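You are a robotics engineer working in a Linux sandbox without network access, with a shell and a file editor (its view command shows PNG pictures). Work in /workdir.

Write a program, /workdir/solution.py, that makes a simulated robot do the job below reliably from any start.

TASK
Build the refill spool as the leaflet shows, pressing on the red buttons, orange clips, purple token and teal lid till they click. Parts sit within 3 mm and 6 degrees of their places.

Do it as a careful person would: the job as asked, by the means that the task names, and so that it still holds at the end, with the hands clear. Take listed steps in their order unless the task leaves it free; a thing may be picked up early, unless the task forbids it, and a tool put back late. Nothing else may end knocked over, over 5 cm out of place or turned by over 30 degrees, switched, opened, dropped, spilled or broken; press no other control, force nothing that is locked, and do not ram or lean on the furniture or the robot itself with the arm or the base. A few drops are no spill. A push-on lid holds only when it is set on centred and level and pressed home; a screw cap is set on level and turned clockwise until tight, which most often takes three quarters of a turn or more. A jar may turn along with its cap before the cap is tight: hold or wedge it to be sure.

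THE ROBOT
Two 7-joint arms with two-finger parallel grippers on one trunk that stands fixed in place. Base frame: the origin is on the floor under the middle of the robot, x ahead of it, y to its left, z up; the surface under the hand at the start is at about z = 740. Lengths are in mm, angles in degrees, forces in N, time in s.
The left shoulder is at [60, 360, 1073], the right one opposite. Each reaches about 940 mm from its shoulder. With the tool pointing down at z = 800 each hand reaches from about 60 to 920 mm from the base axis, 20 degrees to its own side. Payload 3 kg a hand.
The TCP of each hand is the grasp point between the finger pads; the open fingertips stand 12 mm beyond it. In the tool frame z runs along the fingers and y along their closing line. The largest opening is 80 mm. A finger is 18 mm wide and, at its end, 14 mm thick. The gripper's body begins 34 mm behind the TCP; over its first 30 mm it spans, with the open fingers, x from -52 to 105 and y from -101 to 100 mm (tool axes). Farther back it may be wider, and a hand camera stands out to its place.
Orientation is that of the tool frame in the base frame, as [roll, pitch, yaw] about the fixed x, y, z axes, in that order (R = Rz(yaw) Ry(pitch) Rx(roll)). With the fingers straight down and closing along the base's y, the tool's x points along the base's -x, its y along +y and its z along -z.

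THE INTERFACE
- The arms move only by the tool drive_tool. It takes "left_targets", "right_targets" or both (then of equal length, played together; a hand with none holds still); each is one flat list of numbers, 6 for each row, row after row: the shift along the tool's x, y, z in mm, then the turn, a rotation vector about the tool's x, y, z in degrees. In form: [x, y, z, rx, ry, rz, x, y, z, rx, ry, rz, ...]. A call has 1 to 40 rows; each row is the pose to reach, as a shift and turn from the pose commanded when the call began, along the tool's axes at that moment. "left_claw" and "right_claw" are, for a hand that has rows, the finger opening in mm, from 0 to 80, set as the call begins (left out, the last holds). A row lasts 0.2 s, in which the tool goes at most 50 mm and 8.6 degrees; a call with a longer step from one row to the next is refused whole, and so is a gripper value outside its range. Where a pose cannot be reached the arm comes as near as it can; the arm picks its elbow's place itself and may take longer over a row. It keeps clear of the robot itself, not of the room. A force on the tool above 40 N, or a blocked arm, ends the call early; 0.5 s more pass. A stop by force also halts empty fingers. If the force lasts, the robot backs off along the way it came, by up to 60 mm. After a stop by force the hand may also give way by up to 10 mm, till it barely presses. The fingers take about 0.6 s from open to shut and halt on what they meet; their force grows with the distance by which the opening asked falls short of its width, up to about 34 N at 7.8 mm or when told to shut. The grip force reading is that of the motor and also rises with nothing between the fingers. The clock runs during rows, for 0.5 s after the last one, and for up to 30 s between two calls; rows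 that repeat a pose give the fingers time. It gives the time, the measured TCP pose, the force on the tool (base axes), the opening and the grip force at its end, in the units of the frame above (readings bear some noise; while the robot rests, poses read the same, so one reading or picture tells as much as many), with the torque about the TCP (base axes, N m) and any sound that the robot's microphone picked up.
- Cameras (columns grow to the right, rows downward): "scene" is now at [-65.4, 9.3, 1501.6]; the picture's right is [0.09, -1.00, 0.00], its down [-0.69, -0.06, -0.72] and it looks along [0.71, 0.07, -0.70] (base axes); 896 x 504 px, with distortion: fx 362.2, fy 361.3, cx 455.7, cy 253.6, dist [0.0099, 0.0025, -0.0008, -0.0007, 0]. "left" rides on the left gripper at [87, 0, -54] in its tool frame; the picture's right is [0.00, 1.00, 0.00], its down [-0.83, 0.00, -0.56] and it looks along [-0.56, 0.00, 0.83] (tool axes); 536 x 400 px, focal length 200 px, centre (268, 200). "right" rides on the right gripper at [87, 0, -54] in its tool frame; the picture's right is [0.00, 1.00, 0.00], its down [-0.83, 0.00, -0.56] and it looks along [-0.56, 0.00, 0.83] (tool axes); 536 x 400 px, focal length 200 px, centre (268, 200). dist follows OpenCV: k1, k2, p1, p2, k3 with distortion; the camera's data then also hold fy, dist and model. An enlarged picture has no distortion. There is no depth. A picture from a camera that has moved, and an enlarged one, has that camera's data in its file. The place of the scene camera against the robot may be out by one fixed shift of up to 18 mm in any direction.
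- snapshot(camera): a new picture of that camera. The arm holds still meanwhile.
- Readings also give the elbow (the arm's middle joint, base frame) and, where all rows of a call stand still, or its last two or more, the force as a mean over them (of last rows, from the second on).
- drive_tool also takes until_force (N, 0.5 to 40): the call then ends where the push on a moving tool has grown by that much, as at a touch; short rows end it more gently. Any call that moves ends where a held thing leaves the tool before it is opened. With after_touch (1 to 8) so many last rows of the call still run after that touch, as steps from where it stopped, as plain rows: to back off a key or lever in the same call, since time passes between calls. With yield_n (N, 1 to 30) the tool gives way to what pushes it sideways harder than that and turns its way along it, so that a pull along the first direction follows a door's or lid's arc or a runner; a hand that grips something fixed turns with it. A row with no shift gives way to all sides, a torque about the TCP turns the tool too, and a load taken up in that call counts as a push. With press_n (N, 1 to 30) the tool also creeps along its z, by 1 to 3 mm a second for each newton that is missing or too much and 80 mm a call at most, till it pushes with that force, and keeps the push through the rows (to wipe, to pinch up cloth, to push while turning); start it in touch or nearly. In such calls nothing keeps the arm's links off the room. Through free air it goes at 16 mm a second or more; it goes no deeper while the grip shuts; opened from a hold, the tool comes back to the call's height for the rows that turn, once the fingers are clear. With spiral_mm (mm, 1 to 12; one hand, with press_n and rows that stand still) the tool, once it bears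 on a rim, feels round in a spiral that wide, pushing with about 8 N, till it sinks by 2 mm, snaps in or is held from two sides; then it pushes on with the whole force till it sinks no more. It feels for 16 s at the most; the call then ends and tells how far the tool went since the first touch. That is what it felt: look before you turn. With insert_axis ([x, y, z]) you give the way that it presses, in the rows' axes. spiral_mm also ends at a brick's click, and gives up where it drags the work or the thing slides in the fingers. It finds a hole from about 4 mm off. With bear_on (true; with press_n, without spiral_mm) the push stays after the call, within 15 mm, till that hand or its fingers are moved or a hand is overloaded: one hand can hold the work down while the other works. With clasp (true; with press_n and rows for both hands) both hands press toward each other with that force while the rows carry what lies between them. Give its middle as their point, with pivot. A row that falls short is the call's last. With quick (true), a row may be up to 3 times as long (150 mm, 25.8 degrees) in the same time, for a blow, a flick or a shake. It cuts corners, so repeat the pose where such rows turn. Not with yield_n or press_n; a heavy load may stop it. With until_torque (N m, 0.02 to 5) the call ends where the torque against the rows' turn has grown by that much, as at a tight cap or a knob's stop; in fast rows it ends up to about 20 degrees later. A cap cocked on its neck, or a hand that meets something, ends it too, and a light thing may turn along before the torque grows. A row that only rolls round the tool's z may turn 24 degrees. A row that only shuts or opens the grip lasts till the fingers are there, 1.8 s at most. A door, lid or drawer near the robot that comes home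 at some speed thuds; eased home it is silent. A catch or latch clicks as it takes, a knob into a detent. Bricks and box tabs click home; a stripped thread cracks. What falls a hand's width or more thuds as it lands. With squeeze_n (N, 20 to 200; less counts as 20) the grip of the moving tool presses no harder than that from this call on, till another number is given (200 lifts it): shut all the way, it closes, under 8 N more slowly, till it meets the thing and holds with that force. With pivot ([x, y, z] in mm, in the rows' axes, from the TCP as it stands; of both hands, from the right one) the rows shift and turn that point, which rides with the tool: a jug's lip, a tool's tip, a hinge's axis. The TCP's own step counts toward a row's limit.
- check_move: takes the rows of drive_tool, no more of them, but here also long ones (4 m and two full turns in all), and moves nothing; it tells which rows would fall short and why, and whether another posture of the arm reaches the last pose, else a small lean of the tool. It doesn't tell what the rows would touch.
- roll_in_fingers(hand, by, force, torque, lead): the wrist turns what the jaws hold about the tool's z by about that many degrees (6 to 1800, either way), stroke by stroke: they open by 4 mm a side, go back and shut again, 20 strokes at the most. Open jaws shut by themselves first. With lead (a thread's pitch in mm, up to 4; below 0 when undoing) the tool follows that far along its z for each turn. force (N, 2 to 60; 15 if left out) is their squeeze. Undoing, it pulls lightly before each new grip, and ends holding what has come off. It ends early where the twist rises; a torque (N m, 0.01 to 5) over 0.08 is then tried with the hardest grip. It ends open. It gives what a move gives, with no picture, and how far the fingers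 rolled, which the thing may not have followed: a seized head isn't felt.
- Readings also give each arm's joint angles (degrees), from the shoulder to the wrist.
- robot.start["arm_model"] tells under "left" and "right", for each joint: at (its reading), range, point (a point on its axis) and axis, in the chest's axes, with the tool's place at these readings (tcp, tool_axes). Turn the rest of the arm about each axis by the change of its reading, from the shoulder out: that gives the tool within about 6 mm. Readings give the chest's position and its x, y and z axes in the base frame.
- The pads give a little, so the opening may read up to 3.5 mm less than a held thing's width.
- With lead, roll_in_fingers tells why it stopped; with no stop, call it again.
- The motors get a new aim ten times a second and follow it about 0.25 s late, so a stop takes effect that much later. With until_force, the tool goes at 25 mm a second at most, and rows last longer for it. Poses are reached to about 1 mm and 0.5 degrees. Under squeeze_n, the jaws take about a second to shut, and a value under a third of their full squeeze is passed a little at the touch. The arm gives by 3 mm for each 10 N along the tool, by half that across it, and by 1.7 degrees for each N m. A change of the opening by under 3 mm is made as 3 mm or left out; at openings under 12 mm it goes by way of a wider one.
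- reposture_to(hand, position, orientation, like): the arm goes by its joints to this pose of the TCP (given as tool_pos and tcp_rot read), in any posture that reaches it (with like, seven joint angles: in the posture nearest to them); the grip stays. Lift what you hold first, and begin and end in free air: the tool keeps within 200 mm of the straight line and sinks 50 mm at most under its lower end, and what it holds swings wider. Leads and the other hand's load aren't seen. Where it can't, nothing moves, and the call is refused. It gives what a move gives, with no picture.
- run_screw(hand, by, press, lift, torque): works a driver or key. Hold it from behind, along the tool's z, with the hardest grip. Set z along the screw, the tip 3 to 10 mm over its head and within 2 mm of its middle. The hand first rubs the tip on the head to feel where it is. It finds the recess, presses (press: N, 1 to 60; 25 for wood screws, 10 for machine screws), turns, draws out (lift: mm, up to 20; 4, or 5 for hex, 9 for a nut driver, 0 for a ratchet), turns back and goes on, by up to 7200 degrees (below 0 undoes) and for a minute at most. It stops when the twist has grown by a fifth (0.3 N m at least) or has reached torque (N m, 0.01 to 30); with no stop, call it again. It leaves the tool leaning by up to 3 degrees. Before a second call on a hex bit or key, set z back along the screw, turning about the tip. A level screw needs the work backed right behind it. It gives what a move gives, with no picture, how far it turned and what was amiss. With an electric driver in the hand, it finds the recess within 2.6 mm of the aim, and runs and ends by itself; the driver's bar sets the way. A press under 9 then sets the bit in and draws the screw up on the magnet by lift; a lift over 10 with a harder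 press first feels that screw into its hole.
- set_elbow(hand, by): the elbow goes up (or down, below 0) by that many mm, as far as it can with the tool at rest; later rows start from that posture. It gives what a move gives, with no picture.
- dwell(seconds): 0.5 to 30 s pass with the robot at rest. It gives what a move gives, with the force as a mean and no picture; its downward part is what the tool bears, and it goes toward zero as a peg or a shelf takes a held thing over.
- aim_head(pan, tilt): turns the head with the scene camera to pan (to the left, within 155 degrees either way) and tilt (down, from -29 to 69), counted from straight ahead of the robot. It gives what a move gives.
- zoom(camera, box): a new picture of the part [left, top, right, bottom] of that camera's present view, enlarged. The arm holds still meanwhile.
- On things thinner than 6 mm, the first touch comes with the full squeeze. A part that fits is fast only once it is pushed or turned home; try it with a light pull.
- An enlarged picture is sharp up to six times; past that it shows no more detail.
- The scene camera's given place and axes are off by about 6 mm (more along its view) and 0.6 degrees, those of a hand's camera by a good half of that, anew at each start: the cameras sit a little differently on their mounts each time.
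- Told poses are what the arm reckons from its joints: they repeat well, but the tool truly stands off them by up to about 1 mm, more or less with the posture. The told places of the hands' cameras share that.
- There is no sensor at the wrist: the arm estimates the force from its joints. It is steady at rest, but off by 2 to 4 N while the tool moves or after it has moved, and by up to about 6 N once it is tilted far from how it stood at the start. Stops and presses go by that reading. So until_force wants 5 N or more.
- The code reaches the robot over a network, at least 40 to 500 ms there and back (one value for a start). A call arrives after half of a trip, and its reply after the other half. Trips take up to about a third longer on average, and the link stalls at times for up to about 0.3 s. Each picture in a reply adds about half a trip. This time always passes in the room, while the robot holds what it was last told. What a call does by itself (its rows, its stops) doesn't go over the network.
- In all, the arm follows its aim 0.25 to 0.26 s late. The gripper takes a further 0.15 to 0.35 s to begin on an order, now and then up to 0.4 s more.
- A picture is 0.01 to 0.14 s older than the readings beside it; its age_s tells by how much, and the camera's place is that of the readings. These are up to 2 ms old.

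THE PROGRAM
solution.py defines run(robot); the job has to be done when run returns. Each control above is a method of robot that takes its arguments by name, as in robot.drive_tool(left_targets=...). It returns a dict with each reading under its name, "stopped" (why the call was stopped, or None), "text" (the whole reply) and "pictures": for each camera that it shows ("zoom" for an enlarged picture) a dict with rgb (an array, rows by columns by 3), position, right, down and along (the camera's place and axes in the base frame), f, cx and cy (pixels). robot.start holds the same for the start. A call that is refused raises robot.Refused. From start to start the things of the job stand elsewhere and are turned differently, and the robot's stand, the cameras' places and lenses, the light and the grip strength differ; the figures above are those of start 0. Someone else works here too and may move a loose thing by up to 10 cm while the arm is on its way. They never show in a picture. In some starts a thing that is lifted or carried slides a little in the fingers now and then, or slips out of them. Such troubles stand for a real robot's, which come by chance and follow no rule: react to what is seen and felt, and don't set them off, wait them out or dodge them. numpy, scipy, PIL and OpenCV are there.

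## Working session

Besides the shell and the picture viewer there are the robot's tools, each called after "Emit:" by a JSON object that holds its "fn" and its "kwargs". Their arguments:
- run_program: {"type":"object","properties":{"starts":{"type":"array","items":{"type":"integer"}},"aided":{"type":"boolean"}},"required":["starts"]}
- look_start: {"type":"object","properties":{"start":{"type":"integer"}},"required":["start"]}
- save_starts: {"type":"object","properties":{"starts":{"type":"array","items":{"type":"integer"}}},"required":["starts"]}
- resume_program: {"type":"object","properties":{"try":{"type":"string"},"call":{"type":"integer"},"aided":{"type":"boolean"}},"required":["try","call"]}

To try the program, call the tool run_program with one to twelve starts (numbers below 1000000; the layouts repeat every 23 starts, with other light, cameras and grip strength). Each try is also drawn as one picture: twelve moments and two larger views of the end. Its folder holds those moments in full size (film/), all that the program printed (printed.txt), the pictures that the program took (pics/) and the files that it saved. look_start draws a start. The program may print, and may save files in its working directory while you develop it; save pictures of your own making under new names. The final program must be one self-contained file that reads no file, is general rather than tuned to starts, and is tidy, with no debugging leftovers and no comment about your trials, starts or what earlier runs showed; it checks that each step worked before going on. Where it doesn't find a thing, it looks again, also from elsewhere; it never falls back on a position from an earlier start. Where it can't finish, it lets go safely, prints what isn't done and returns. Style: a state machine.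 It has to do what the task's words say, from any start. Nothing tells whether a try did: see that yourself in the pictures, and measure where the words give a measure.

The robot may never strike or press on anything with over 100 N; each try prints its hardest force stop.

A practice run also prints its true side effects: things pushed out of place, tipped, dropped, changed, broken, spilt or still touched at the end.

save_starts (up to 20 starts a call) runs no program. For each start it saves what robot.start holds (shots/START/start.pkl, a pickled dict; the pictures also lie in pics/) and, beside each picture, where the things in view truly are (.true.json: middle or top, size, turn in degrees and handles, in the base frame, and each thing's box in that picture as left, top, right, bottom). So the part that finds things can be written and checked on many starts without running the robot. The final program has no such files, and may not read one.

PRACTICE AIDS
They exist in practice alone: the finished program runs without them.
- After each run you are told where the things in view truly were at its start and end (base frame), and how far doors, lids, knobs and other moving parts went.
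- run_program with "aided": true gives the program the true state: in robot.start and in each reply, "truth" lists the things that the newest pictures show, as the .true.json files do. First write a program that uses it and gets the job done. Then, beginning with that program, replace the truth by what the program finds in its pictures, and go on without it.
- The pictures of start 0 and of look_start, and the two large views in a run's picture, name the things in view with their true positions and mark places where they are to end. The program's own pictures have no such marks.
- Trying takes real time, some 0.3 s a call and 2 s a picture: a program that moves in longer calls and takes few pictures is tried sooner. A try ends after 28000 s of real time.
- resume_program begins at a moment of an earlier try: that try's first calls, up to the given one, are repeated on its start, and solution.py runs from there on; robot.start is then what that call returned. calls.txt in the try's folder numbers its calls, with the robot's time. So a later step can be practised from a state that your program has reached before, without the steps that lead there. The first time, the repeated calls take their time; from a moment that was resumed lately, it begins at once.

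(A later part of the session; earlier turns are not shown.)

```bash
cd /workdir; ls; ls runs | tail -20; wc -l src/*.py; cat src/10_basics.py src/20_parts.py
```

```text
dev
pics
runs
shots
solution.py
src
start0
018_start1
018_start5
018_start6
019_start10
019_start11
019_start2
019_start3
019_start4
019_start6
019_start7
019_start8
019_start9
020_start10
020_start11
020_start23
020_start24
020_start26
020_start28
020_start4
020_start7
   92 src/10_basics.py
  206 src/20_parts.py
  317 src/30_vision.py
  220 src/40_arm.py
  254 src/50_bench.py
  343 src/60_job.py
 1432 total
"""Build the refill spool as its leaflet shows.

A state machine takes the parts in the leaflet's order. Each part is found with the
scene camera, measured with a hand camera, carried to the spool, felt into its place,
pressed where it has to click, and checked. Lengths are in mm, angles in degrees.
"""
from copy import copy
from dataclasses import dataclass, field
from enum import Enum, auto
from itertools import product

import cv2
import numpy as np
from scipy.spatial.transform import Rotation

UP = np.array([0.0, 0.0, 1.0])
WORK_AREA = np.array([[500, -480], [1050, 660]])    # corners of what the hands can get at


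class Setback(Exception):
    """Something did not go as planned; the job looks again and makes a new plan."""


# ---------------------------------------------------------------- geometry

def vec(*values):
    return np.array(values, float)


def norm(vectors):
    return np.linalg.norm(vectors, axis=-1)


def heading(angle):
    return vec(np.cos(np.radians(angle)), np.sin(np.radians(angle)), 0)


def bearing(vector):
    return np.degrees(np.arctan2(vector[1], vector[0]))


def wrap(angle, period=360):
    return (angle + period / 2) % period - period / 2


def spin(yaw):
    cos, sin, _ = heading(yaw)
    return np.array([[cos, -sin, 0], [sin, cos, 0], [0, 0, 1]])


def turn(rotvec):
    return cv2.Rodrigues(np.radians(np.asarray(rotvec, float)))[0]


def turn_between(first, second):
    return Rotation.from_matrix(first.T @ second).as_rotvec(degrees=True)


def pose(x, y, z, yaw=0.0):
    """A part's pose: the middle of its underside, its yaw, and its tilt about x and y."""
    return vec(x, y, z, yaw, 0, 0)


def place(points, at):
    """Points of a part's own frame in the base frame."""
    return points @ (turn([at[4], at[5], 0]) @ spin(at[3])).T + at[:3]


def compose(at, relative):
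    return pose(*(at[:3] + spin(at[3]) @ relative[:3]), at[3] + relative[3])


def tool_axes(yaw, lean=0.0):
    """Fingers down, camera toward yaw; a lean swings the fingers toward the camera's side."""
    return spin(yaw) @ np.diag([1.0, -1.0, -1.0]) @ turn([0, lean, 0])


def adjust(misses, values, prior, spread, scale):
    """Robust least squares: the values, within about spread of prior, that miss the least."""
    free = np.flatnonzero(spread)
    pull = 1 / np.asarray(spread, float)[free] ** 2
    values = values.copy()
    for _ in range(4):
        miss = misses(values)
        slope = np.column_stack([(misses(values + step) - miss) * 1e3
                                 for step in np.eye(len(values))[free] / 1e3])
        weighted = slope.T / (scale ** 2 + miss ** 2)
        values[free] -= np.linalg.solve(weighted @ slope + np.diag(pull),
                                        weighted @ miss + pull * (values - prior)[free])
    return values


# ---------------------------------------------------------------- the parts

# Weights of red, green and blue under which an edge of that colour is a step of about 1.
TINTS = {
    "white": vec(1, 0, 0) / 60,
    "dark": vec(0, 0, -1) / 30,
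    "black": vec(-1, -1, -1) / 60,
    "red": vec(2, -1, -1) / 80,
    "orange": vec(1, 0, -1) / 40,
    "teal": vec(-1, 4, -3) / 90,
    "purple": vec(1, -2, 1) / 60,
}
QUARTERS = (0, 90, 180, 270)
DIAGONALS = (45, 135, 225, 315)
ALL_ROUND = tuple(range(0, 360, 15))


def ring(radius, z=0.0, count=48):
    return np.array([radius * heading(a) + z * UP for a in np.arange(count) * 360 / count])


def turned(*profile):
    return np.vstack([ring(radius, z) for radius, z in profile])


def block(xs, ys, zs):
    return np.array(list(product(xs, ys, zs)), float)


def mark(tint, points, outward, hole):
    """Rows of a point on a level edge, the way in which its tint falls there, and the tint."""
    return np.c_[points, -outward if hole else outward, np.tile(TINTS[tint], (len(points), 1))]


def round_mark(tint, radius, centre, count, hole=False):
    return mark(tint, ring(radius, 0, count) + centre, ring(1, 0, count), hole)


def box_mark(tint, length, width, centre, yaw=0.0, hole=False):
    outward = np.repeat(ring(1, 0, 4), 6, axis=0)
    along = np.cross(UP, outward) * np.tile(np.linspace(-0.75, 0.75, 6), 4)[:, None]
    points = (outward + along) * (length / 2, width / 2, 0)
    return mark(tint, points @ spin(yaw).T + centre, outward @ spin(yaw).T, hole)


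@dataclass(frozen=True)
class Grip:
    """A way to hold a part, in its own frame; the fingers close square to yaw."""
    yaw: float
    width: float
    tips: float
    x: float = 0.0
    y: float = 0.0
    cost: float = 0.0


def wall_grips(angles, radius, width, tips):
    return [Grip(angle + side, width, tips, *(radius * heading(angle))[:2])
            for angle in angles for side in (-90, 90)]


@dataclass(eq=False)
class Kind:
    name: str
    colours: tuple
    solids: list              # convex pieces, as their corners
    columns: list             # (x, y, radius, top) of upright cylinders that cover it
    grips: list
    entry: float              # height over its seat at which it meets what guides it
    deep_grips: list = None   # safer ones that serve only to move it about the table
    outline: str = None       # tint of its outline, where that is sharp
    marks: list = field(default_factory=list)
    symmetry: float = 0       # turn after which it looks the same; 0 if it is round
    oblong: bool = False      # whether its outline shows how it is turned
    release: float = 0        # height over its seat at which the fingers have to let go
    press_radius: float = 0   # how far from its middle the fingertips can press on it
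    clicks: bool = False

    def __post_init__(self):
        corners = np.vstack(self.solids)
        self.height = corners[:, 2].max()
        self.radius = norm(corners[:, :2]).max()
        self.deep_grips = self.deep_grips or self.grips
        self.marks = np.vstack([np.empty((0, 9)), *self.marks])


def stave_piece(first, last):
    return np.array([radius * heading(angle) + (-40, 0, z) for radius in (33.3, 47.1)
                     for angle in np.linspace(first, last, 3) for z in (0, 45.8)])


PLATE = turned((88, 0), (88, 4))
PLATE_MARKS = [round_mark("white", 88, 3.3 * UP, 96)] + [
    round_mark("white", 6.2, 66 * heading(a) + 4 * UP, 16, hole=True) for a in DIAGONALS]
BETWEEN_PINS = [angle + off for angle in DIAGONALS for off in (0, -15, 15)]

BASE = Kind(
    "post flange", ("white",),
    solids=[PLATE] + [block((37, 43), (-7, 7), (4, 62)) @ spin(a) for a in QUARTERS],
    columns=[(0, 0, 88, 4)] + [(*(40 * heading(a))[:2], 7, 62) for a in QUARTERS],
    marks=PLATE_MARKS + [round_mark("white", 25.75, 4 * UP, 24, hole=True)],
    grips=wall_grips(QUARTERS, 40, 6, 28), symmetry=90, entry=0)
STAVE = Kind(
    "hub stave", ("dark",), outline="dark",
    solids=[stave_piece(a, a + 13.9) for a in np.arange(5) * 13.9 - 34.75],
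    columns=[(*(40 * heading(a) - (40, 0, 0))[:2], 7.5, 46) for a in range(-28, 29, 8)],
    marks=[box_mark("black", 6.5, 14.7, 45.8 * UP)] * 2,
    grips=[Grip(side, 15, tips, -0.6, cost=cost)
           for side in (-90, 90) for tips, cost in ((24, 0), (33, 2))],
    symmetry=360, oblong=True, entry=58)
COIL = Kind(
    "refill coil", ("purple", "white"), outline="purple",
    solids=[turned((76, 0), (77.5, 1.5), (77.5, 42.5), (76, 44))], columns=[(0, 0, 78, 44)],
    marks=[round_mark("purple", 50.5, 44 * UP, 96, hole=True)] + [
        box_mark("white", 26, 9, 64 * heading(a) + 44 * UP, a)[np.r_[6:12, 18:24]]
        for a in DIAGONALS],
    grips=wall_grips(BETWEEN_PINS, 62.7, 30.5, 26), symmetry=90, entry=46, release=22,
    press_radius=63)
COLLAR = Kind(
    "collar flange", ("white",),
    solids=[PLATE, turned((29, 4), (29, 16))], columns=[(0, 0, 88, 4), (0, 0, 29, 16)],
    marks=PLATE_MARKS + [
        round_mark("white", 3.4, 40 * heading(a) + 4 * UP, 8, hole=True) for a in QUARTERS] + [
        box_mark("orange", 15.1, 26.4, vec(x, 0, 4)) for x in (-73, 73)] + [
        box_mark("orange", 12, 23.3, vec(x, 0, 4), hole=True) for x in (-73, 73)] + [
        round_mark("white", 13.15, vec(0, -70, 4), 16, hole=True),
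        round_mark("white", 11.85, vec(0, -70, 4), 16)],
    grips=[Grip(a, 58, 6) for a in BETWEEN_PINS], symmetry=360, entry=12)
BUTTON = Kind(
    "lock button", ("red",), outline="red",
    solids=[turned((7.5, 0), (7.5, 11), (5.5, 13))], columns=[(0, 0, 7.5, 13)],
    grips=[Grip(a, 15, 2.5) for a in ALL_ROUND], entry=8, clicks=True)
SLEEVE = Kind(
    "drier sleeve", ("teal",), outline="teal",
    solids=[turned((25.3, 0), (25.3, 52)), turned((28, 52), (28, 61.2), (27.3, 61.9))],
    columns=[(0, 0, 28, 62)],
    grips=[Grip(a, 56, 54.5) for a in ALL_ROUND], deep_grips=[Grip(a, 56, 46) for a in ALL_ROUND],
    entry=52)
CARTRIDGE = Kind(
    "silica gel cartridge", ("orange", "white"),
    solids=[turned((21.5, 0), (21.5, 41), (20.8, 41.7)), turned((7, 41), (7, 52), (6, 53))],
    columns=[(0, 0, 21.1, 41), (0, 0, 7, 53)],
    marks=[round_mark("orange", 21.3, 5 * UP, 64), round_mark("white", 21.4, 41 * UP, 32),
           round_mark("orange", 21.3, 36.2 * UP, 64, hole=True)],
    grips=[Grip(a, 14, 43.5) for a in ALL_ROUND], deep_grips=[Grip(a, 42, 22) for a in ALL_ROUND],
    entry=59, release=26)
LID = Kind(
    "vented lid", ("teal",), outline="teal",
    solids=[turned((28, 4), (28, 12), (27, 13))], columns=[(0, 0, 28, 13)],
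    marks=[round_mark("teal", 1.9, 9 * heading(a) + 13 * UP, 6, hole=True)
           for a in range(0, 360, 60)],
    grips=[Grip(a, 56, 5) for a in ALL_ROUND], deep_grips=[Grip(a, 56, 2.5) for a in ALL_ROUND],
    symmetry=60, entry=4, clicks=True)
TOKEN = Kind(
    "purple token", ("purple",), outline="purple",
    solids=[turned((12.1, 0), (12.1, 8.2), (10.1, 10.2))], columns=[(0, 0, 12, 10)],
    grips=[Grip(a, 24, 2.5) for a in ALL_ROUND], entry=6, clicks=True)
CLIP = Kind(
    "strand clip", ("orange",), outline="red",
    solids=[block((-5.8, 5.8), (-11.8, 11.8), (0.2, 12.8))],
    columns=[(0, y, 7.5, 13) for y in (-6, 0, 6)],
    grips=[Grip(a, 12 if a % 180 else 24, 2.5) for a in QUARTERS],
    symmetry=180, oblong=True, entry=6, clicks=True)

# The leaflet's steps: each kind with its seats, in the frame of the post flange.
LEAFLET = [
    (STAVE, [pose(*(40 * heading(a))[:2], 4, a) for a in QUARTERS]),
    (COIL, [pose(0, 0, 4)]),
    (COLLAR, [pose(0, 0, 50)]),
    (BUTTON, [pose(*(40 * heading(a))[:2], 54) for a in QUARTERS]),
    (SLEEVE, [pose(0, 0, 14)]),
    (CARTRIDGE, [pose(0, 0, 17.5)]),
    (LID, [pose(0, 0, 72)]),
    (TOKEN, [pose(0, -70, 54)]),
    (CLIP, [pose(-73, 0, 54), pose(73, 0, 54)]),
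]


@dataclass(eq=False)
class Part:
    kind: Kind
    at: np.ndarray

    def solids(self):
        return [place(solid, self.at) for solid in self.kind.solids]

    def columns(self):
        own = np.array(self.kind.columns, float)
        tops = place(own[:, [0, 1, 3]], self.at)
        return np.c_[tops[:, :2], own[:, 2], tops[:, 2]]


def assembly(fitted):
    """The post flange with the parts that are fitted to it, as one kind to look for."""
    parts = [Part(BASE, pose(0, 0, 0))] + fitted
    kinds = [part.kind for part in parts]
    marks = [np.c_[place(part.kind.marks[:, :3], part.at),
                   part.kind.marks[:, 3:6] @ spin(part.at[3]).T, part.kind.marks[:, 6:]]
             for part in parts if part.kind in (BASE, COLLAR)]
    pins = [turned((3, 50), (3, 60.7), (1.7, 62))[::3] + 40 * heading(a) for a in QUARTERS]
    pins_stand_out = COIL in kinds and COLLAR not in kinds
    return Kind("spool", ("white",), solids=pins, outline="white" if pins_stand_out else None,
                columns=np.vstack([part.columns() for part in parts]), marks=marks,
                grips=[], entry=0, symmetry=360 if COLLAR in kinds else 90)
```

```bash
cd /workdir; cat src/30_vision.py
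```

```text
# ---------------------------------------------------------------- seeing

HUES = {"table": (213, 14), "red": (0, 11), "orange": (27, 14), "teal": (176, 18),
        "purple": (279, 26)}
# How far a fit may take each number of a pose from its guess.
UPRIGHT = vec(10, 10, 0, 20, 0, 0)
FLOATING = vec(30, 30, 30, 20, 0, 0)


def camera_axes(picture):
    axes = np.column_stack([picture["right"], picture["down"], picture["along"]])
    return Rotation.from_matrix(axes).as_matrix()


class View:
    """A picture and its camera. Pixels that are known to show something else can be hidden."""

    def __init__(self, picture, mount):
        self.rgb = cv2.GaussianBlur(picture["rgb"].astype(np.float32), (0, 0), 0.9)
        self.focal, self.centre = picture["f"], vec(picture["cx"], picture["cy"]) - 0.5
        self.told = np.array(picture["position"], float), camera_axes(picture)
        self.clear = np.ones(self.rgb.shape[:2], np.uint8)
        self.screens = np.empty((0, 4))     # upright cylinders that may stand before a part
        self.masks = {}
        self.remount(mount)

    def remount(self, mount):
        """Shift and turn the camera off its told pose, along its own axes."""
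        position, axes = self.told
        self.position, self.axes = position + axes @ mount[:3], axes @ turn(mount[3:6])

    def reframe(self, origin, axes):
        """From now on, take points in another frame."""
        self.position, self.axes = (self.position - origin) @ axes, axes.T @ self.axes

    def project(self, points):
        seen = (points - self.position) @ self.axes
        return self.focal * seen[..., :2] / np.maximum(seen[..., 2:], 5) + self.centre

    def on_level(self, pixels, z):
        rays = np.c_[(pixels - self.centre) / self.focal, np.ones(len(pixels))] @ self.axes.T
        return self.position + rays * ((z - self.position[2]) / np.minimum(rays[:, 2:], -1e-3))

    def pixels_per_mm(self, point):
        return self.focal / norm(point - self.position)

    def hide(self, solids, margin=1):
        for solid in solids:
            hull = cv2.convexHull(np.round(self.project(solid)).astype(np.int32))
            cv2.fillConvexPoly(self.clear, hull, 0)
            cv2.polylines(self.clear, [hull], True, 0, 2 * margin + 1)

    def mask(self, *colours):
        if not self.masks:
            hue, saturation, value = cv2.split(cv2.cvtColor(self.rgb / 255, cv2.COLOR_RGB2HSV))
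            chroma = saturation * value
            vivid = (saturation > 0.28) & (chroma > 0.07)
            plain = {name: vivid & (abs(wrap(hue - middle)) < half)
                     for name, (middle, half) in HUES.items()}
            light = np.median(value[plain["table"]]) if plain["table"].any() else 0.5
            plain["dark"] = (value < 0.5 * light) & (chroma < 0.16 * light)
            plain["white"] = ~vivid & (value > 0.6 * light)
            plain["table"] &= ~plain["dark"]
            self.masks = {(name,): mask.astype(np.uint8) for name, mask in plain.items()}
        if colours not in self.masks:
            self.masks[colours] = np.max([self.masks[name,] for name in colours], axis=0)
        return self.masks[colours]


def mosaic(tiles, mount):
    """One view out of several enlarged pictures of the scene camera."""
    focal = max(tile["f"] for tile in tiles)
    corners = np.array([(corner - vec(tile["cx"], tile["cy"])) * focal / tile["f"]
                        for tile in tiles for corner in ((0, 0), tile["rgb"].shape[1::-1])])
    centre = -corners.min(0) - 0.5
    size = tuple(int(side) for side in np.ptp(corners, axis=0))
    rgb = np.zeros((size[1], size[0], 3), np.uint8)
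    covered = np.zeros(rgb.shape[:2], np.uint8)
    for tile in tiles:
        scale = focal / tile["f"]
        shift = centre - scale * vec(tile["cx"] - 0.5, tile["cy"] - 0.5)
        warp = np.c_[scale * np.eye(2), shift]
        cv2.warpAffine(tile["rgb"], warp, size, rgb, borderMode=cv2.BORDER_TRANSPARENT)
        covered |= cv2.warpAffine(np.ones(tile["rgb"].shape[:2], np.uint8), warp, size)
    view = View(tiles[0] | {"rgb": rgb, "f": focal, "cx": centre[0] + 0.5, "cy": centre[1] + 0.5}, mount)
    view.clear &= covered
    return view


def zoom_box(picture, points):
    """The box of a camera's whole picture that holds these points, with the picture's shape."""
    seen = (points - picture["position"]) @ camera_axes(picture)
    pixels = picture["f"] * seen[:, :2] / np.maximum(seen[:, 2:], 5) + (picture["cx"], picture["cy"])
    size = vec(*picture["rgb"].shape[1::-1])
    low, high = np.clip(pixels.min(0), 0, size), np.clip(pixels.max(0), 0, size)
    half = size / 2 * max(((high - low) / size).max(), 1 / 6)
    middle = np.clip((low + high) / 2, half, size - half)
    return [int(round(side)) for side in np.r_[middle - half, middle + half]]


def lookup(image, pixels):
    """The image's values at an array of rows by columns by (u, v); 0 outside the picture."""
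    if not pixels.size:
        return np.zeros(pixels.shape[:2] + image.shape[2:], image.dtype)
    how = cv2.INTER_NEAREST if image.dtype == np.uint8 else cv2.INTER_LINEAR
    return cv2.remap(image, pixels.astype(np.float32), None, how)


def silhouette(view, kind, at, count):
    """Points of the part's own frame along its outline in the view, and the outward normals."""
    rims = []
    for solid in kind.solids:
        pixels = view.project(place(solid, at))
        order = cv2.convexHull(pixels.astype(np.float32), returnPoints=False)[:, 0]
        order = np.append(order, order[0])
        sides = np.diff(pixels[order], axis=0)
        normals = sides[:, ::-1] * (1, -1) / np.maximum(norm(sides), 1e-6)[:, None]
        rims.append((solid[order], pixels[order], normals, np.r_[0, np.cumsum(norm(sides))]))
    spacing = max(rim[3][-1] for rim in rims) / count
    points, outward = [], []
    for corners, _, normals, run in rims:
        stations = np.arange(spacing / 2, run[-1], spacing)
        own = np.column_stack([np.interp(stations, run, axis) for axis in corners.T])
        normal = normals[np.searchsorted(run, stations) - 1]
        beyond = view.project(place(own, at)) + 0.5 * normal
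        free = np.ones(len(own), bool)
        for _, pixels, walls, _ in rims:
            free &= (beyond @ walls.T - (pixels[:-1] * walls).sum(1)).max(1) > 0
        points.append(own[free])
        outward.append(normal[free])
    return np.vstack(points), np.vstack(outward)


def screened(points, eye, columns):
    """Which of the points lie behind upright cylinders, seen from the eye."""
    ray = (eye - points)[:, None]
    toward = columns[:, :2] - points[:, None, :2]
    above = columns[:, 3] - points[:, 2:]
    nearest = (toward * ray[..., :2]).sum(2) / np.maximum(norm(ray[..., :2]) ** 2, 1e-6)
    nearest = np.clip(nearest, 0, above / ray[..., 2])
    return ((norm(toward - nearest[..., None] * ray[..., :2]) < columns[:, 2]) & (above > 1)).any(1)


def edges(view, kind, at):
    """The part's edges in the view: points of its own frame, normals in the picture, tints."""
    shown = ~screened(place(kind.marks[:, :3], at), view.position, Part(kind, at).columns())
    points, outward, tints = np.split(kind.marks[shown], 3, axis=1)
    along = view.project(place(points + 0.01 * np.cross(UP, outward), at))
    along -= view.project(place(points, at))
    normals = along[:, ::-1] * (-1, 1) / np.maximum(norm(along), 1e-9)[:, None]
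    if kind.outline:
        rim, rim_normals = silhouette(view, kind, at, 90)
        points, normals = np.vstack([points, rim]), np.vstack([normals, rim_normals])
        tints = np.vstack([tints, np.tile(TINTS[kind.outline], (len(rim), 1))])
    shown = ~screened(place(points, at), view.position, view.screens)
    return points[shown], normals[shown], tints[shown]


def edge_scores(view, kind, at, shifts, step):
    """How well the part's edges show in the view, for each of the shifts from this pose."""
    points, normals, tints = edges(view, kind, at)
    pixels = view.project(place(points, at) + shifts[:, None])
    aside = normals * max(1.2, 0.8 * step * view.pixels_per_mm(at[:3]))
    inner, outer = pixels - aside, pixels + aside
    rise = ((lookup(view.rgb, inner) - lookup(view.rgb, outer)) * tints).sum(2)
    return share(np.clip(rise, 0, 1), lookup(view.clear, inner) & lookup(view.clear, outer))


def patch_scores(view, kind, at, shifts, step):
    """How well the part's outline bounds its colours against the table, for each shift."""
    points, normals = silhouette(view, kind, at, 40)
    pixels = view.project(place(points, at) + shifts[:, None])
    aside = normals * max(1.5, 0.8 * step * view.pixels_per_mm(at[:3]))
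    inner, outer = pixels - aside, pixels + aside
    fits = lookup(view.mask(*kind.colours), inner) & lookup(view.mask("table"), outer)
    return share(fits, lookup(view.clear, inner) & lookup(view.clear, outer))


def share(good, clear):
    """The good share of the samples in each row, where a hidden one counts a quarter."""
    return (good * clear).sum(-1) / np.maximum((0.25 + 0.75 * clear).sum(-1), 1)


def search(view, kind, around, reach, step, turns=(0,), scores=edge_scores):
    """The best score and pose on a grid of shifts and turns."""
    line = np.arange(-(reach // step), reach // step + 1) * step
    shifts = block(line, line, [0])
    best = 0, around
    for yaw in turns:
        at = around + pose(0, 0, 0, yaw)
        score = scores(view, kind, at, shifts, step)
        if score.max() > best[0]:
            best = score.max(), at + pose(*shifts[score.argmax()])
    return best


class Match:
    """Where the edges of a part show in a view, looked for within reach pixels of a pose."""

    def __init__(self, view, kind, at, reach):
        points, normals, tints = edges(view, kind, at)
        pixels = view.project(place(points, at))
        offsets = np.arange(-np.ceil(reach) - 2, np.ceil(reach) + 3)
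        path = pixels[:, None] + normals[:, None] * offsets[:, None]
        level = (lookup(view.rgb, path) * tints[:, None]).sum(2)
        fall = level[:, :-2] - level[:, 2:]
        peaks = (fall[:, 1:-1] >= fall[:, :-2]) & (fall[:, 1:-1] > fall[:, 2:])
        nearness = np.exp(-0.5 * (offsets[2:-2] / reach) ** 2)
        index = (peaks * fall[:, 1:-1] * nearness).argmax(1)
        row = np.arange(len(points))
        before, peak, after = (fall[row, index + k] for k in range(3))
        offset = offsets[index + 2] + (after - before) / np.maximum(
            2 * (2 * peak - before - after), 1e-6)
        self.view = view
        self.clear = lookup(view.clear, path).all(1)
        self.good = self.clear & peaks[row, index] & (peak > 0.2)
        self.points, self.normals = points[self.good], normals[self.good]
        self.pixels = (pixels + normals * offset[:, None])[self.good]

    def misses(self, at):
        return ((self.view.project(place(self.points, at)) - self.pixels) * self.normals).sum(1)

    def quality(self, at):
        near = self.good.copy()
        near[near] = abs(self.misses(at)) < max(1, 0.4 * self.view.pixels_per_mm(at[:3]))
        return share(near, self.clear)


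def refine(view, kind, at, slack, spread, prior=None):
    """The pose that fits the edges best, starting up to slack mm off, and the fit's quality."""
    prior = at if prior is None else prior
    spread = np.array(spread, float) * (1, 1, 1, kind.symmetry > 0, 1, 1)
    scale = view.pixels_per_mm(at[:3])
    for reach in (slack, slack / 2, slack / 4, 0.4, 0.4):
        reach = max(reach * scale, 2)
        match = Match(view, kind, at, reach)
        at = adjust(match.misses, at, prior, spread, reach / 4)
    return match.quality(at), at


def locate(view, kind, around, reach, spread=UPRIGHT, swing=12):
    """The quality and pose of the best fit within reach and swing of a guess."""
    turns = range(-swing, swing + 1, 6) if kind.oblong else (0,)
    at = search(view, kind, around, reach, np.clip(reach / 10, 1.5, 4), turns)[1]
    if kind.symmetry and not kind.oblong:
        at = refine(view, kind, at, 5, spread * (1, 1, 1, 0, 1, 1))[1]
        at = search(view, kind, at, 0, 1.5, range(-swing, swing + 1, 2))[1]
    return refine(view, kind, at, 2.5, spread)


def orient(view, kind, at, spread=UPRIGHT):
    """The best fit close to a place, whichever way round the part is."""
    period, swing = (180, 18) if kind.oblong else (90, 46)
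    fits = [locate(view, kind, at + pose(0, 0, 0, yaw), 8, spread, swing)
            for yaw in range(0, kind.symmetry or 1, period)]
    return max(fits, key=lambda fit: fit[0])


def detect(view, kind, count, table, spread=UPRIGHT):
    """Up to count parts of a kind that stand on the table, the likeliest first."""
    cell, step = 60, 3
    turns = range(0, kind.symmetry, 15) if kind.oblong else (0,)
    beside_table = cv2.dilate(view.mask("table"), np.ones((13, 13)))
    rows, columns = np.nonzero(view.mask(kind.colours[0]) & view.clear & beside_table)
    spots = view.on_level(np.c_[columns, rows], table + kind.height / 2)[:, :2]
    spots = spots[((spots > WORK_AREA[0]) & (spots < WORK_AREA[1])).all(1)]
    cells, sizes = np.unique(np.round(spots / cell) * cell, axis=0, return_counts=True)
    cells = [pose(*spot, table) for spot, size in zip(cells, sizes)
             if size > 15 * view.pixels_per_mm(vec(*spot, table))]

    def best_in(spot):
        return search(view, kind, spot, 0.7 * cell, step, turns, patch_scores)

    best, found = [best_in(spot) for spot in cells], []
    while best and len(found) < count:
        score, at = max(best, key=lambda fit: fit[0])
        if score < 0.45:
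            break
        found.append(Part(kind, orient(view, kind, at, spread)[1]))
        view.hide(Part(kind, at).solids() + found[-1].solids())
        best = [best_in(spot) if norm((fit[1] - at)[:2]) < 2 * kind.radius + cell else fit
                for spot, fit in zip(cells, best)]
    return found


def sighting(view, part, reach):
    """The part's edges in the view of a camera that is not calibrated yet, and its seeming pose."""
    quality, at = max((locate(view, part.kind, part.at + pose(0, 0, rise), reach, FLOATING)
                       for rise in (0, -12, 12)), key=lambda fit: fit[0])
    if quality < 0.5:
        raise Setback(f"the {part.kind.name} is not where it was seen")
    return Match(view, part.kind, at, 2), at


def calibrate(sightings, mount, spread, pose_spread):
    """The camera's mount that best explains pairs of a match and its part, and how well it does.

    The parts' poses are adjusted along with it, within pose_spread.
    """
    parts = list(dict.fromkeys(part for _, part in sightings))
    prior = np.concatenate([mount] + [part.at for part in parts])
    spread = np.concatenate([spread] + [pose_spread] * len(parts))

    def misses(values):
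        for part, at in zip(parts, values[6:].reshape(-1, 6)):
            part.at = at.copy()
        for match, _ in sightings:
            match.view.remount(values)
        return np.concatenate([match.misses(part.at) for match, part in sightings])

    values = prior
    for scale in (30, 8, 2, 0.5):
        values = adjust(misses, values, prior, spread, scale)
    misses(values)
    return values[:6], min(match.quality(part.at) for match, part in sightings)
```

```bash
cd /workdir; cat src/40_arm.py
```

```text
# ---------------------------------------------------------------- the arms

FINGER_TIP = 12.0        # how far the fingertips stand beyond the TCP
FULL_STRETCH = 708.0     # shoulder to wrist, a little short of a straight elbow
UTMOST_STRETCH = 717.0   # the same, for fetching a part that lies far out
YAW_RANGE = 145.0        # either way from the middle of the last joint's range
REST_POSTURE = [-12, -27, -20, 156, -12, 50, -22]
HAND_CAMERA = {"position": vec(87, 0, -54), "right": (0, 1, 0), "down": (-0.83, 0, -0.56),
               "along": (-0.56, 0, 0.83), "f": 200, "cx": 268, "cy": 200,
               "rgb": np.empty((400, 536))}
HAND_BODY = np.vstack([
    block(np.linspace(-20, 20, 6), np.linspace(-101, 101, 26), [-34]),
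    block((-31, 31), np.linspace(-101, 101, 26), (-45, -65, -85, -105)),
    block((-55, -42), (-17, 0, 17), (-44, -64)),
    block(np.linspace(72, 107, 5), (-15, 0, 15), [-46]),
    ring(50, -120, 24), ring(50, -160, 24)])


def stance(point, yaw, lean=0.0):
    """A pose of the tool: the TCP, the way that its camera faces from there, and its lean."""
    return vec(*point, yaw, lean)


def raised(at, by):
    return at + by * np.eye(len(at))[2]


def finger_points(opening):
    near = opening / 2
    one = np.vstack([block((-9, 0, 9), near + vec(0, 7, 14), (FINGER_TIP, -5)),
                     block((-11, 0, 11), near + vec(20, 25), (-20, -30))])
    return one, one * (1, -1, 1)


def hand_points(at, opening):
    return np.vstack([HAND_BODY, *finger_points(opening)]) @ tool_axes(*at[3:]).T + at[:3]


def eye(at):
    """Where the hand's camera is at a stance."""
    return at[:3] + tool_axes(*at[3:]) @ HAND_CAMERA["position"]


def rise_over(points, columns, margin=0):
    """How far the points have to rise to be over all the columns that are within margin."""
    aside = norm(points[:, None, :2] - columns[:, :2]) - columns[:, 2]
    return (columns[:, 3] - points[:, None, 2])[aside < margin].max(initial=-np.inf)


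def gaps(points, columns):
    """How far the points stay from upright cylinders, below 0 inside one."""
    aside = norm(points[:, None, :2] - columns[:, :2]) - columns[:, 2]
    return np.maximum(aside, points[:, None, 2] - columns[:, 3])


class Arm:
    def __init__(self, robot, side):
        self.robot, self.side = robot, side
        sign = 1 if side == "left" else -1
        self.shoulder = vec(60, 360 * sign, 1073)
        self.middle_yaw = 180 - 45 * sign
        self.rest = stance((380, 550 * sign, 1000), 180)
        self.mount = np.zeros(6)
        self.clicks = 0
        self.read(robot.start)
        self.aim = self.point.copy(), self.axes
        self.goal = self.unwound(stance(self.point, self.yaw))

    def read(self, reply):
        self.point = np.array(reply[self.side + "_tool_pos"], float)
        self.axes = Rotation.from_euler("xyz", reply[self.side + "_tcp_rot"], degrees=True).as_matrix()
        self.yaw = bearing(self.axes[:, 1]) + 90
        self.elbow = np.array(reply[self.side + "_elbow"], float)
        self.width = reply[self.side + "_width"]
        self.clicks += "snap" in reply.get("heard", "")

    def wrist(self, at):
        """The middle of the wrist at a stance."""
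        along = tool_axes(*at[3:])[:, 2]
        flange = at[:3] - 207 * along
        outward = flange - self.shoulder
        outward -= along * (outward @ along)
        return flange - 88 * outward / norm(outward)

    def stretch(self, at):
        return norm(self.wrist(at) - self.shoulder)

    def twist(self, at):
        return wrap(at[3] - self.middle_yaw - bearing(at[:3] - self.shoulder))

    def unwound(self, at):
        yaw = self.middle_yaw + bearing(at[:3] - self.shoulder) + self.twist(at)
        return stance(at[:3], yaw, at[4])

    def reaches(self, at):
        limit = UTMOST_STRETCH if at[4] > 35 else FULL_STRETCH
        return self.stretch(at) <= limit and abs(self.twist(at)) <= YAW_RANGE

    def drawn_in(self, at, stretch=FULL_STRETCH - 5):
        """The stance, moved level toward the shoulder as far as it takes to be within stretch."""
        at = at.copy()
        while self.stretch(at) > stretch:
            at[:3] -= 4 * heading(bearing(at[:3] - self.shoulder))
        return at

    def clearance(self, at, opening, columns):
        """The least gap between the hand, with its wrist, and the columns."""
        columns = columns[norm(columns[:, :2] - at[:2]) - columns[:, 2] < 150 + 4 * abs(at[4])]
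        return min(gaps(hand_points(at, opening), columns).min(initial=99),
                   gaps(self.wrist(at)[None], columns).min(initial=199) - 70)

    def drive(self, stances, opening=None, **options):
        """Run through the stances, one a row. Tells why the call was stopped, if it was."""
        point, axes = self.aim
        rows = [np.r_[(at[:3] - point) @ axes, turn_between(axes, tool_axes(*at[3:]))]
                for at in stances]
        options[self.side + "_targets"] = [float(value) for value in np.concatenate(rows)]
        if opening is not None:
            options[self.side + "_claw"] = float(np.clip(opening, 0, 80))
        reply = self.robot.drive_tool(**options)
        self.read(reply)
        self.goal = stances[-1].copy()
        if reply["stopped"]:
            self.goal[2] = self.point[2]
        self.aim = self.goal[:3].copy(), tool_axes(*self.goal[3:])
        return reply["stopped"]

    def settle(self):
        """In free air the tool stands where it is aimed, bar the joints' friction."""
        point, axes = self.aim
        miss, twist = self.point - point, turn_between(axes, self.axes)
        if norm(miss) > 10 or norm(twist) > 4:
            raise Setback(f"the {self.side} hand did not get where it was sent")
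        self.aim = (point + miss * np.where(abs(miss) > 1.6, 1, 0.3),
                    axes @ turn(twist * np.where(abs(twist) > 1, 1, 0.1)))

    def follow(self, stances, opening=None, step=45):
        """Move through free air, by way of the stances."""
        way = np.array([stance(self.aim[0], *self.goal[3:]), *stances])
        legs = np.diff(way, axis=0)
        run = np.r_[0, np.cumsum(np.maximum(norm(legs[:, :3]) / step, norm(legs[:, 3:]) / 7.5))]
        count = int(np.ceil(run[-1]))
        stations = np.r_[(np.arange(count) + 0.5) / max(count, 1), 1, 1, 1] * run[-1]
        rows = np.column_stack([np.interp(stations, run, axis) for axis in way.T])
        for first in range(0, len(rows), 40):
            stopped = self.drive(rows[first:first + 40], opening)
            if stopped:
                raise Setback(f"the {self.side} hand was stopped: {stopped}")
        self.settle()

    def go(self, at, opening=None, step=45):
        self.follow([self.unwound(at)], opening, step)

    def resume(self):
        """Take up the measured pose after a move that ended somewhere else."""
        lean = np.degrees(np.arcsin(self.axes[:, 2] @ heading(self.yaw)))
        self.goal = self.unwound(stance(self.point, self.yaw, lean))
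        self.aim = self.point.copy(), self.axes

    def travel(self, at, height, opening=None, step=45):
        """Go up to the height, across, and down; the hand turns well short of the table's back."""
        def lifted(low):
            return raised(low, max(0, height - low[2]))

        if self.goal[2] < height - 3:
            self.go(lifted(self.goal), step=step)
        if abs(self.unwound(at)[3] - self.goal[3]) + abs(at[4] - self.goal[4]) > 20:
            for end in (self.goal, lifted(at)):
                beyond = norm((end - stance(self.shoulder, 0))[:2]) - 790
                if beyond > 0:
                    self.go(end - stance((beyond + 20) * heading(bearing(end[:3] - self.shoulder)), 0), step=step)
        self.go(lifted(at), opening, step)
        if at[2] < height:
            self.go(at, step=step)

    def park(self, height):
        """Go out of the scene camera's view, and put the elbow back if it has wandered."""
        if norm((self.goal - self.rest)[:3]) > 5:
            self.travel(self.rest, height)
        if abs(self.elbow[1] - self.shoulder[1]) > 35:
            self.read(self.robot.reposture_to(hand=self.side, position=self.rest[:3].tolist(),
                                              orientation=[180, 0, 180], like=REST_POSTURE))
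            self.resume()

    def feel_round(self, radius):
        """Search in a spiral, pressing lightly, until what is under the hand sinks in."""
        self.drive([self.goal], press_n=10, spiral_mm=radius)
        self.resume()

    def push(self, force):
        """Press down on what the hand touches with that force, and ease off."""
        at = self.goal.copy()
        self.drive([raised(at, -depth) for depth in np.arange(2, 31, 2)], until_force=force)
        self.drive([stance((*at[:2], self.point[2]), *at[3:])])

    def set_fingers(self, opening):
        self.drive([stance(self.aim[0], *self.goal[3:])], opening)

    def lower(self, z, force=8, step=4):
        """Feel straight down to z. Tells whether the hand met something."""
        at = self.goal.copy()
        for _ in range(4):
            before = self.point[2]
            count = int(np.clip(np.ceil((self.aim[0][2] - z) / step), 1, 40))
            levels = np.linspace(self.aim[0][2], z, count + 1)[1:]
            if not self.drive([stance((*at[:2], level), *at[3:]) for level in levels], until_force=force):
                return False
            if before - self.point[2] < 1:
                break
            step = min(step, 2)
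        return True

    def picture(self, points):
        """An enlarged view of the points from the hand's camera, with the fingers hidden."""
        box = zoom_box(HAND_CAMERA, (points - self.point) @ self.axes)
        view = View(self.robot.zoom(camera=self.side, box=box)["pictures"]["zoom"], self.mount)
        view.hide([finger @ self.axes.T + self.point for finger in finger_points(self.width)], 4)
        return view
```

```bash
cd /workdir; cat src/50_bench.py
```

```text
# ---------------------------------------------------------------- the bench and the plans

LARGEST_FIRST = (COLLAR, COIL, SLEEVE, LID, CARTRIDGE, BUTTON, TOKEN, CLIP, STAVE)
FIT_LEANS = (0, 6, -6)
MOVE_LEANS = (0, 10, 20, 30, 40, 45, 50)


@dataclass(eq=False)
class Move:
    """One part to take somewhere: to a seat on the spool, or else to a spot on the table."""
    part: Part
    arm: Arm
    grip: Grip
    lean: float
    goal: np.ndarray
    seat: Part = None
    cost: float = 0

    def opening(self, spare):
        return min(80, self.grip.width + spare)

    def stance_at(self, at):
        """The tool's pose when it holds the part at a pose."""
        cos, sin, _ = heading(self.lean)
        yaw = at[3] + self.grip.yaw
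        tips = place(vec(self.grip.x, self.grip.y, self.grip.tips), at)
        return stance(tips + spin(yaw) @ (-7 * sin, 0, FINGER_TIP * cos + 9 * abs(sin)), yaw, self.lean)


class Bench:
    """What is known of the table and the things on it."""

    def __init__(self, arms):
        self.arms = arms
        self.table = 740.0
        self.border = None                  # the table top's outline
        self.others = np.empty((0, 4))      # columns of things that are no parts, like the leaflet
        self.base = None
        self.loose = []
        self.fitted = []                    # these two in the frame of the post flange
        self.seats = [Part(kind, seat.copy()) for kind, seats in LEAFLET for seat in seats]
        self.avoid = []                     # (arm, yaw) of grasps that came to nothing

    def spool(self, at=None, fitted=None):
        """The parts of the spool, in the base frame."""
        at = self.base.at if at is None else at
        return [Part(BASE, at)] + [Part(part.kind, compose(at, part.at))
                                   for part in (self.fitted if fitted is None else fitted)]

    def seats_for(self, kind):
        return [seat for seat in self.seats if seat.kind is kind]

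    def of_kind(self, kind):
        return [part for part in self.loose if part.kind is kind]

    def find_flanges(self, view):
        flanges = detect(view, BASE, 2, self.table, FLOATING)
        if len(flanges) < 2:
            raise Setback("the two flanges are not both in sight")
        view.clear[:] = 1
        fits = [orient(view, COLLAR, flange.at, FLOATING) for flange in flanges]
        collar = int(fits[1][0] > fits[0][0])
        flanges[collar] = Part(COLLAR, fits[collar][1])
        for flange in flanges:
            flange.at[:2] = view.on_level(view.project(flange.at[None, :3]), self.table)[0, :2]
            flange.at[2] = self.table
        self.base, self.loose = flanges[1 - collar], [flanges[collar]]
        self.base.at[3] = wrap(self.base.at[3] + 90, 90) - 90

    def take_stock(self, view):
        """Bring the loose parts up to date; one that is out of sight is taken to have stayed."""
        for part in self.spool():
            view.hide(part.solids(), 2)
        for kind in LARGEST_FIRST:
            unseen = []
            for part in self.of_kind(kind):
                quality, at = refine(view, kind, part.at, 4, UPRIGHT)
                if quality > 0.6 and patch_scores(view, kind, at, np.zeros((1, 3)), 3)[0] > 0.5:
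                    part.at = at
                    view.hide(part.solids())
                else:
                    unseen.append(part)
                    self.loose.remove(part)
            count = len(self.seats_for(kind)) - len(self.of_kind(kind))
            found = detect(view, kind, count, self.table) if count else []
            unseen = [old for old in unseen if all(norm((old.at - new.at)[:2]) > 15 for new in found)]
            self.loose += (found + unseen)[:count]

    def map_table(self, view):
        """Find the table's outline, and whatever stands on it that take_stock did not explain."""
        _, labels, stats, _ = cv2.connectedComponentsWithStats(view.mask("table"))
        top = (labels == 1 + stats[1:, cv2.CC_STAT_AREA].argmax()).astype(np.uint8)
        outline = cv2.convexHull(cv2.findNonZero(top))
        self.border = view.on_level(outline[:, 0], self.table)[:, :2].astype(np.float32)
        rest = cv2.fillConvexPoly(np.zeros_like(top), outline, 1) & ~top & view.clear
        count, labels = cv2.connectedComponents(cv2.morphologyEx(rest, cv2.MORPH_OPEN, np.ones((9, 9))))
        self.others = np.empty((0, 4))
        for label in range(1, count):
            spots = view.on_level(np.argwhere(labels == label)[::7, ::-1], self.table)[:, :2]
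            spots = np.unique(np.round(spots / 12) * 12, axis=0)
            top = self.table + min(np.ptp(spots, axis=0).max() + 12, 400)
            spots = spots[spots[:, 0] < WORK_AREA[1, 0] + 50]
            self.others = np.vstack([self.others, np.c_[spots, np.tile((8, top), (len(spots), 1))]])

    def obstacles(self, without=None, spool=None):
        """Columns of everything on the table, with a margin on what is not known exactly."""
        spool = self.spool() if spool is None else spool
        return np.vstack([self.others]
                         + [part.columns() for part in spool if without is not self.base]
                         + [part.columns() + (0, 0, 4, 1) for part in self.loose if part is not without])

    def free_spots(self, radius, obstacles):
        """Places on the table with room of that radius around them."""
        spots = block(*(np.arange(low, high, 15) for low, high in WORK_AREA.T), [self.table])
        spots = spots[gaps(spots, obstacles).min(1) > radius]
        return spots[[cv2.pointPolygonTest(self.border, tuple(spot[:2]), True) > radius for spot in spots]]

    def effort(self, arm, at, opening, obstacles):
        """How awkward a stance is; infinite where the hand can't be."""
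        if not arm.reaches(at):
            return np.inf
        gap = arm.clearance(at, opening, obstacles)
        if gap < 1:
            return np.inf
        return (max(0, 10 - gap) / 3 + max(0, arm.stretch(at) - 670) / 15
                + (arm.twist(at) / 90) ** 2 + abs(at[4]) / 3)

    def best_move(self, part, goal, leans, seat=None):
        """The easiest way to take a part to a goal, turned any way that comes to the same."""
        kind = part.kind
        obstacles = self.obstacles(without=part)
        turns = range(0, 360, kind.symmetry or 15) if seat else (0,)
        best, known = None, {}
        for arm, lean, grip in product(self.arms, leans, kind.grips if seat else kind.deep_grips):
            move = Move(part, arm, grip, lean, goal, seat)
            start = move.stance_at(part.at)
            taking = grip.cost + self.effort(arm, start, move.opening(16), obstacles)
            if taking == np.inf:
                continue
            taking += 2 * screened(part.at[None, :3], eye(start), obstacles)[0]
            taking += sum(3 for other, yaw in self.avoid if other is arm and abs(wrap(yaw - start[3])) < 35)
            for yaw in turns:
                end = raised(move.stance_at(goal + pose(0, 0, 0, yaw)), kind.release if seat else 0)
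                key = arm, grip.width, *np.round(arm.unwound(end))
                if key not in known:
                    known[key] = self.effort(arm, end, move.opening(10), obstacles)
                cost = taking + known[key] + abs(arm.unwound(end)[3] - arm.unwound(start)[3]) / 120
                if cost < (best.cost if best else np.inf):
                    best = Move(part, arm, grip, lean, goal + pose(0, 0, 0, yaw), seat, cost)
        return best

    def route(self, move, held, end):
        """Stances that carry a held part to the end one: low, and round other things if it can."""
        arm, radius = move.arm, move.part.kind.radius
        start, end = arm.goal, arm.unwound(end)
        things = self.obstacles(without=move.part)
        things[len(self.others):, 2] += 8
        shares = np.linspace(0, 1, 25)
        straight = start + shares[:, None] * (end - start)
        straight[:, 2] = self.table - held[2] + 15
        aside = stance(heading(bearing(end - start) + 90), 0)
        options = []
        for bow, skew in product((0, 40, -40, 80, -80, 120, -120), (0, 30, -30)):
            way = straight + np.outer(bow * np.sin(np.pi * shares) + skew * np.sin(2 * np.pi * shares), aside)
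            if (bow or skew) and not all(arm.reaches(raised(at, 40)) for at in way[1:-1]):
                continue
            risks = []
            for at in way:
                load = at[:3] + spin(at[3]) @ held[:3]
                near = things[norm(things[:, :2] - at[:2]) - things[:, 2] < 150]
                over = rise_over(load[None], things, radius) + 15
                hand = rise_over(hand_points(at, move.grip.width), near) + 10
                at[2] += np.clip(max(over, hand), 0, 140)
                brink = (cv2.pointPolygonTest(self.border, tuple(load[:2]), True) < 45
                         or norm((load - self.base.at[:3])[:2]) < 36)
                risks.append(1 + max(over, hand, 0) / 40 + 4 * (over > 0) + 15 * brink)
            run = np.r_[0, np.cumsum(norm(np.diff(way[:, :2], axis=0)) + 0.1)]
            options.append((np.gradient(run) @ risks, way, run))
        _, way, run = min(options, key=lambda option: option[0])
        way[[0, -1], 2] = np.maximum(way[[0, -1], 2], (start[2], end[2]))
        way[:, 2] = (way[:, 2] - np.maximum(abs(run - run[:, None]) - 20, 0)).max(1)
        return way

    def best_fit(self, parts, seats):
        """The easiest way to take one of the parts straight to one of the seats."""
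        for leans in ((0,), FIT_LEANS):
            moves = [self.best_move(part, compose(self.base.at, seat.at), leans, seat)
                     for part in parts for seat in seats]
            if any(moves):
                return min(filter(None, moves), key=lambda move: move.cost)

    def can_fit_from(self, part, at, site):
        """Whether a part could be taken from that pose to one of its seats, with the spool at site."""
        trial = copy(self)
        moved = Part(part.kind, at)
        trial.base = Part(BASE, site)
        trial.loose = [other for other in self.loose if other is not part] + [moved]
        return bool(trial.best_fit([moved], trial.seats_for(part.kind)))

    def best_shift(self, part, site, away_from=None):
        """A move to a spot nearby that is off the spool's site, and from where the part can be fitted."""
        kind = part.kind
        spots = self.free_spots(kind.radius + 25, self.obstacles(without=part))
        keep_off = [(self.base.at, 113), (site, 128), (part.at, 20 - kind.radius)]
        if away_from:
            keep_off.append((away_from.at, away_from.kind.radius + 75))
        for at, distance in keep_off:
            spots = spots[norm(spots[:, :2] - at[:2]) > distance + kind.radius]
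        spots = [spot for spot in spots if self.at_ease(spot)]
        turns = (0, 45, -45, 90, -90) if kind.oblong else (0,)
        goals = [(norm(spot - part.at[:3]) + abs(yaw) / 3, pose(*spot, part.at[3] + yaw))
                 for spot in spots for yaw in turns]
        goals = [goal for _, goal in sorted(goals, key=lambda option: option[0])]
        for goal in goals[:30] + goals[30:900:10]:
            if all(self.can_fit_from(part, goal + pose(off, 0, 0, off), site) for off in (6, -6)):
                move = self.best_move(part, goal, MOVE_LEANS)
                if move:
                    return move

    def at_ease(self, spot):
        return any(arm.stretch(stance(spot + 30 * UP, 0)) < FULL_STRETCH - 25 for arm in self.arms)

    def best_clearing(self, part):
        """A move that takes the tallest close neighbour away from a part that can't be got at."""
        close = [other for other in self.loose if other is not part
                 and gaps(part.at[None, :3], other.columns()).min() < part.kind.radius + 50]
        for other in sorted(close, key=lambda other: -other.kind.height):
            move = self.best_shift(other, self.base.at, away_from=part)
            if move:
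                return move

    def in_the_way(self, site):
        """The loose parts that would be under the spool there, or too near it to be taken."""
        return [part for part in self.loose
                if gaps(site[None, :3], part.columns()).min() < 88 + (6 if part.kind.height > 15 else 24)]

    def best_site(self):
        """Where to build: each seat in reach of its part's arm, with little to clear away."""
        def trouble(site):
            far = 0
            for seat in self.seats:
                sides = {part.at[1] < -120 for part in self.of_kind(seat.kind)}
                arm = self.arms[sides == {True}]
                far += arm.stretch(stance(raised(compose(site, seat.at), 20)[:3], 0)) > FULL_STRETCH - 3
            moved = norm((site - self.base.at)[:4])
            return (2 * far + sum(0.5 + part.kind.radius / 10 for part in self.in_the_way(site))
                    + moved / 150 + (moved > 0))

        spots = self.free_spots(100, np.vstack([self.others, [(0, 0, 0, 0)]]))
        spots = spots[norm(spots - self.base.at[:3]) < 160]
        yaws = self.base.at[3] + vec(0, -15, 15, 30)
        return min([self.base.at] + [pose(*spot, yaw) for spot in spots for yaw in yaws], key=trouble)
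```

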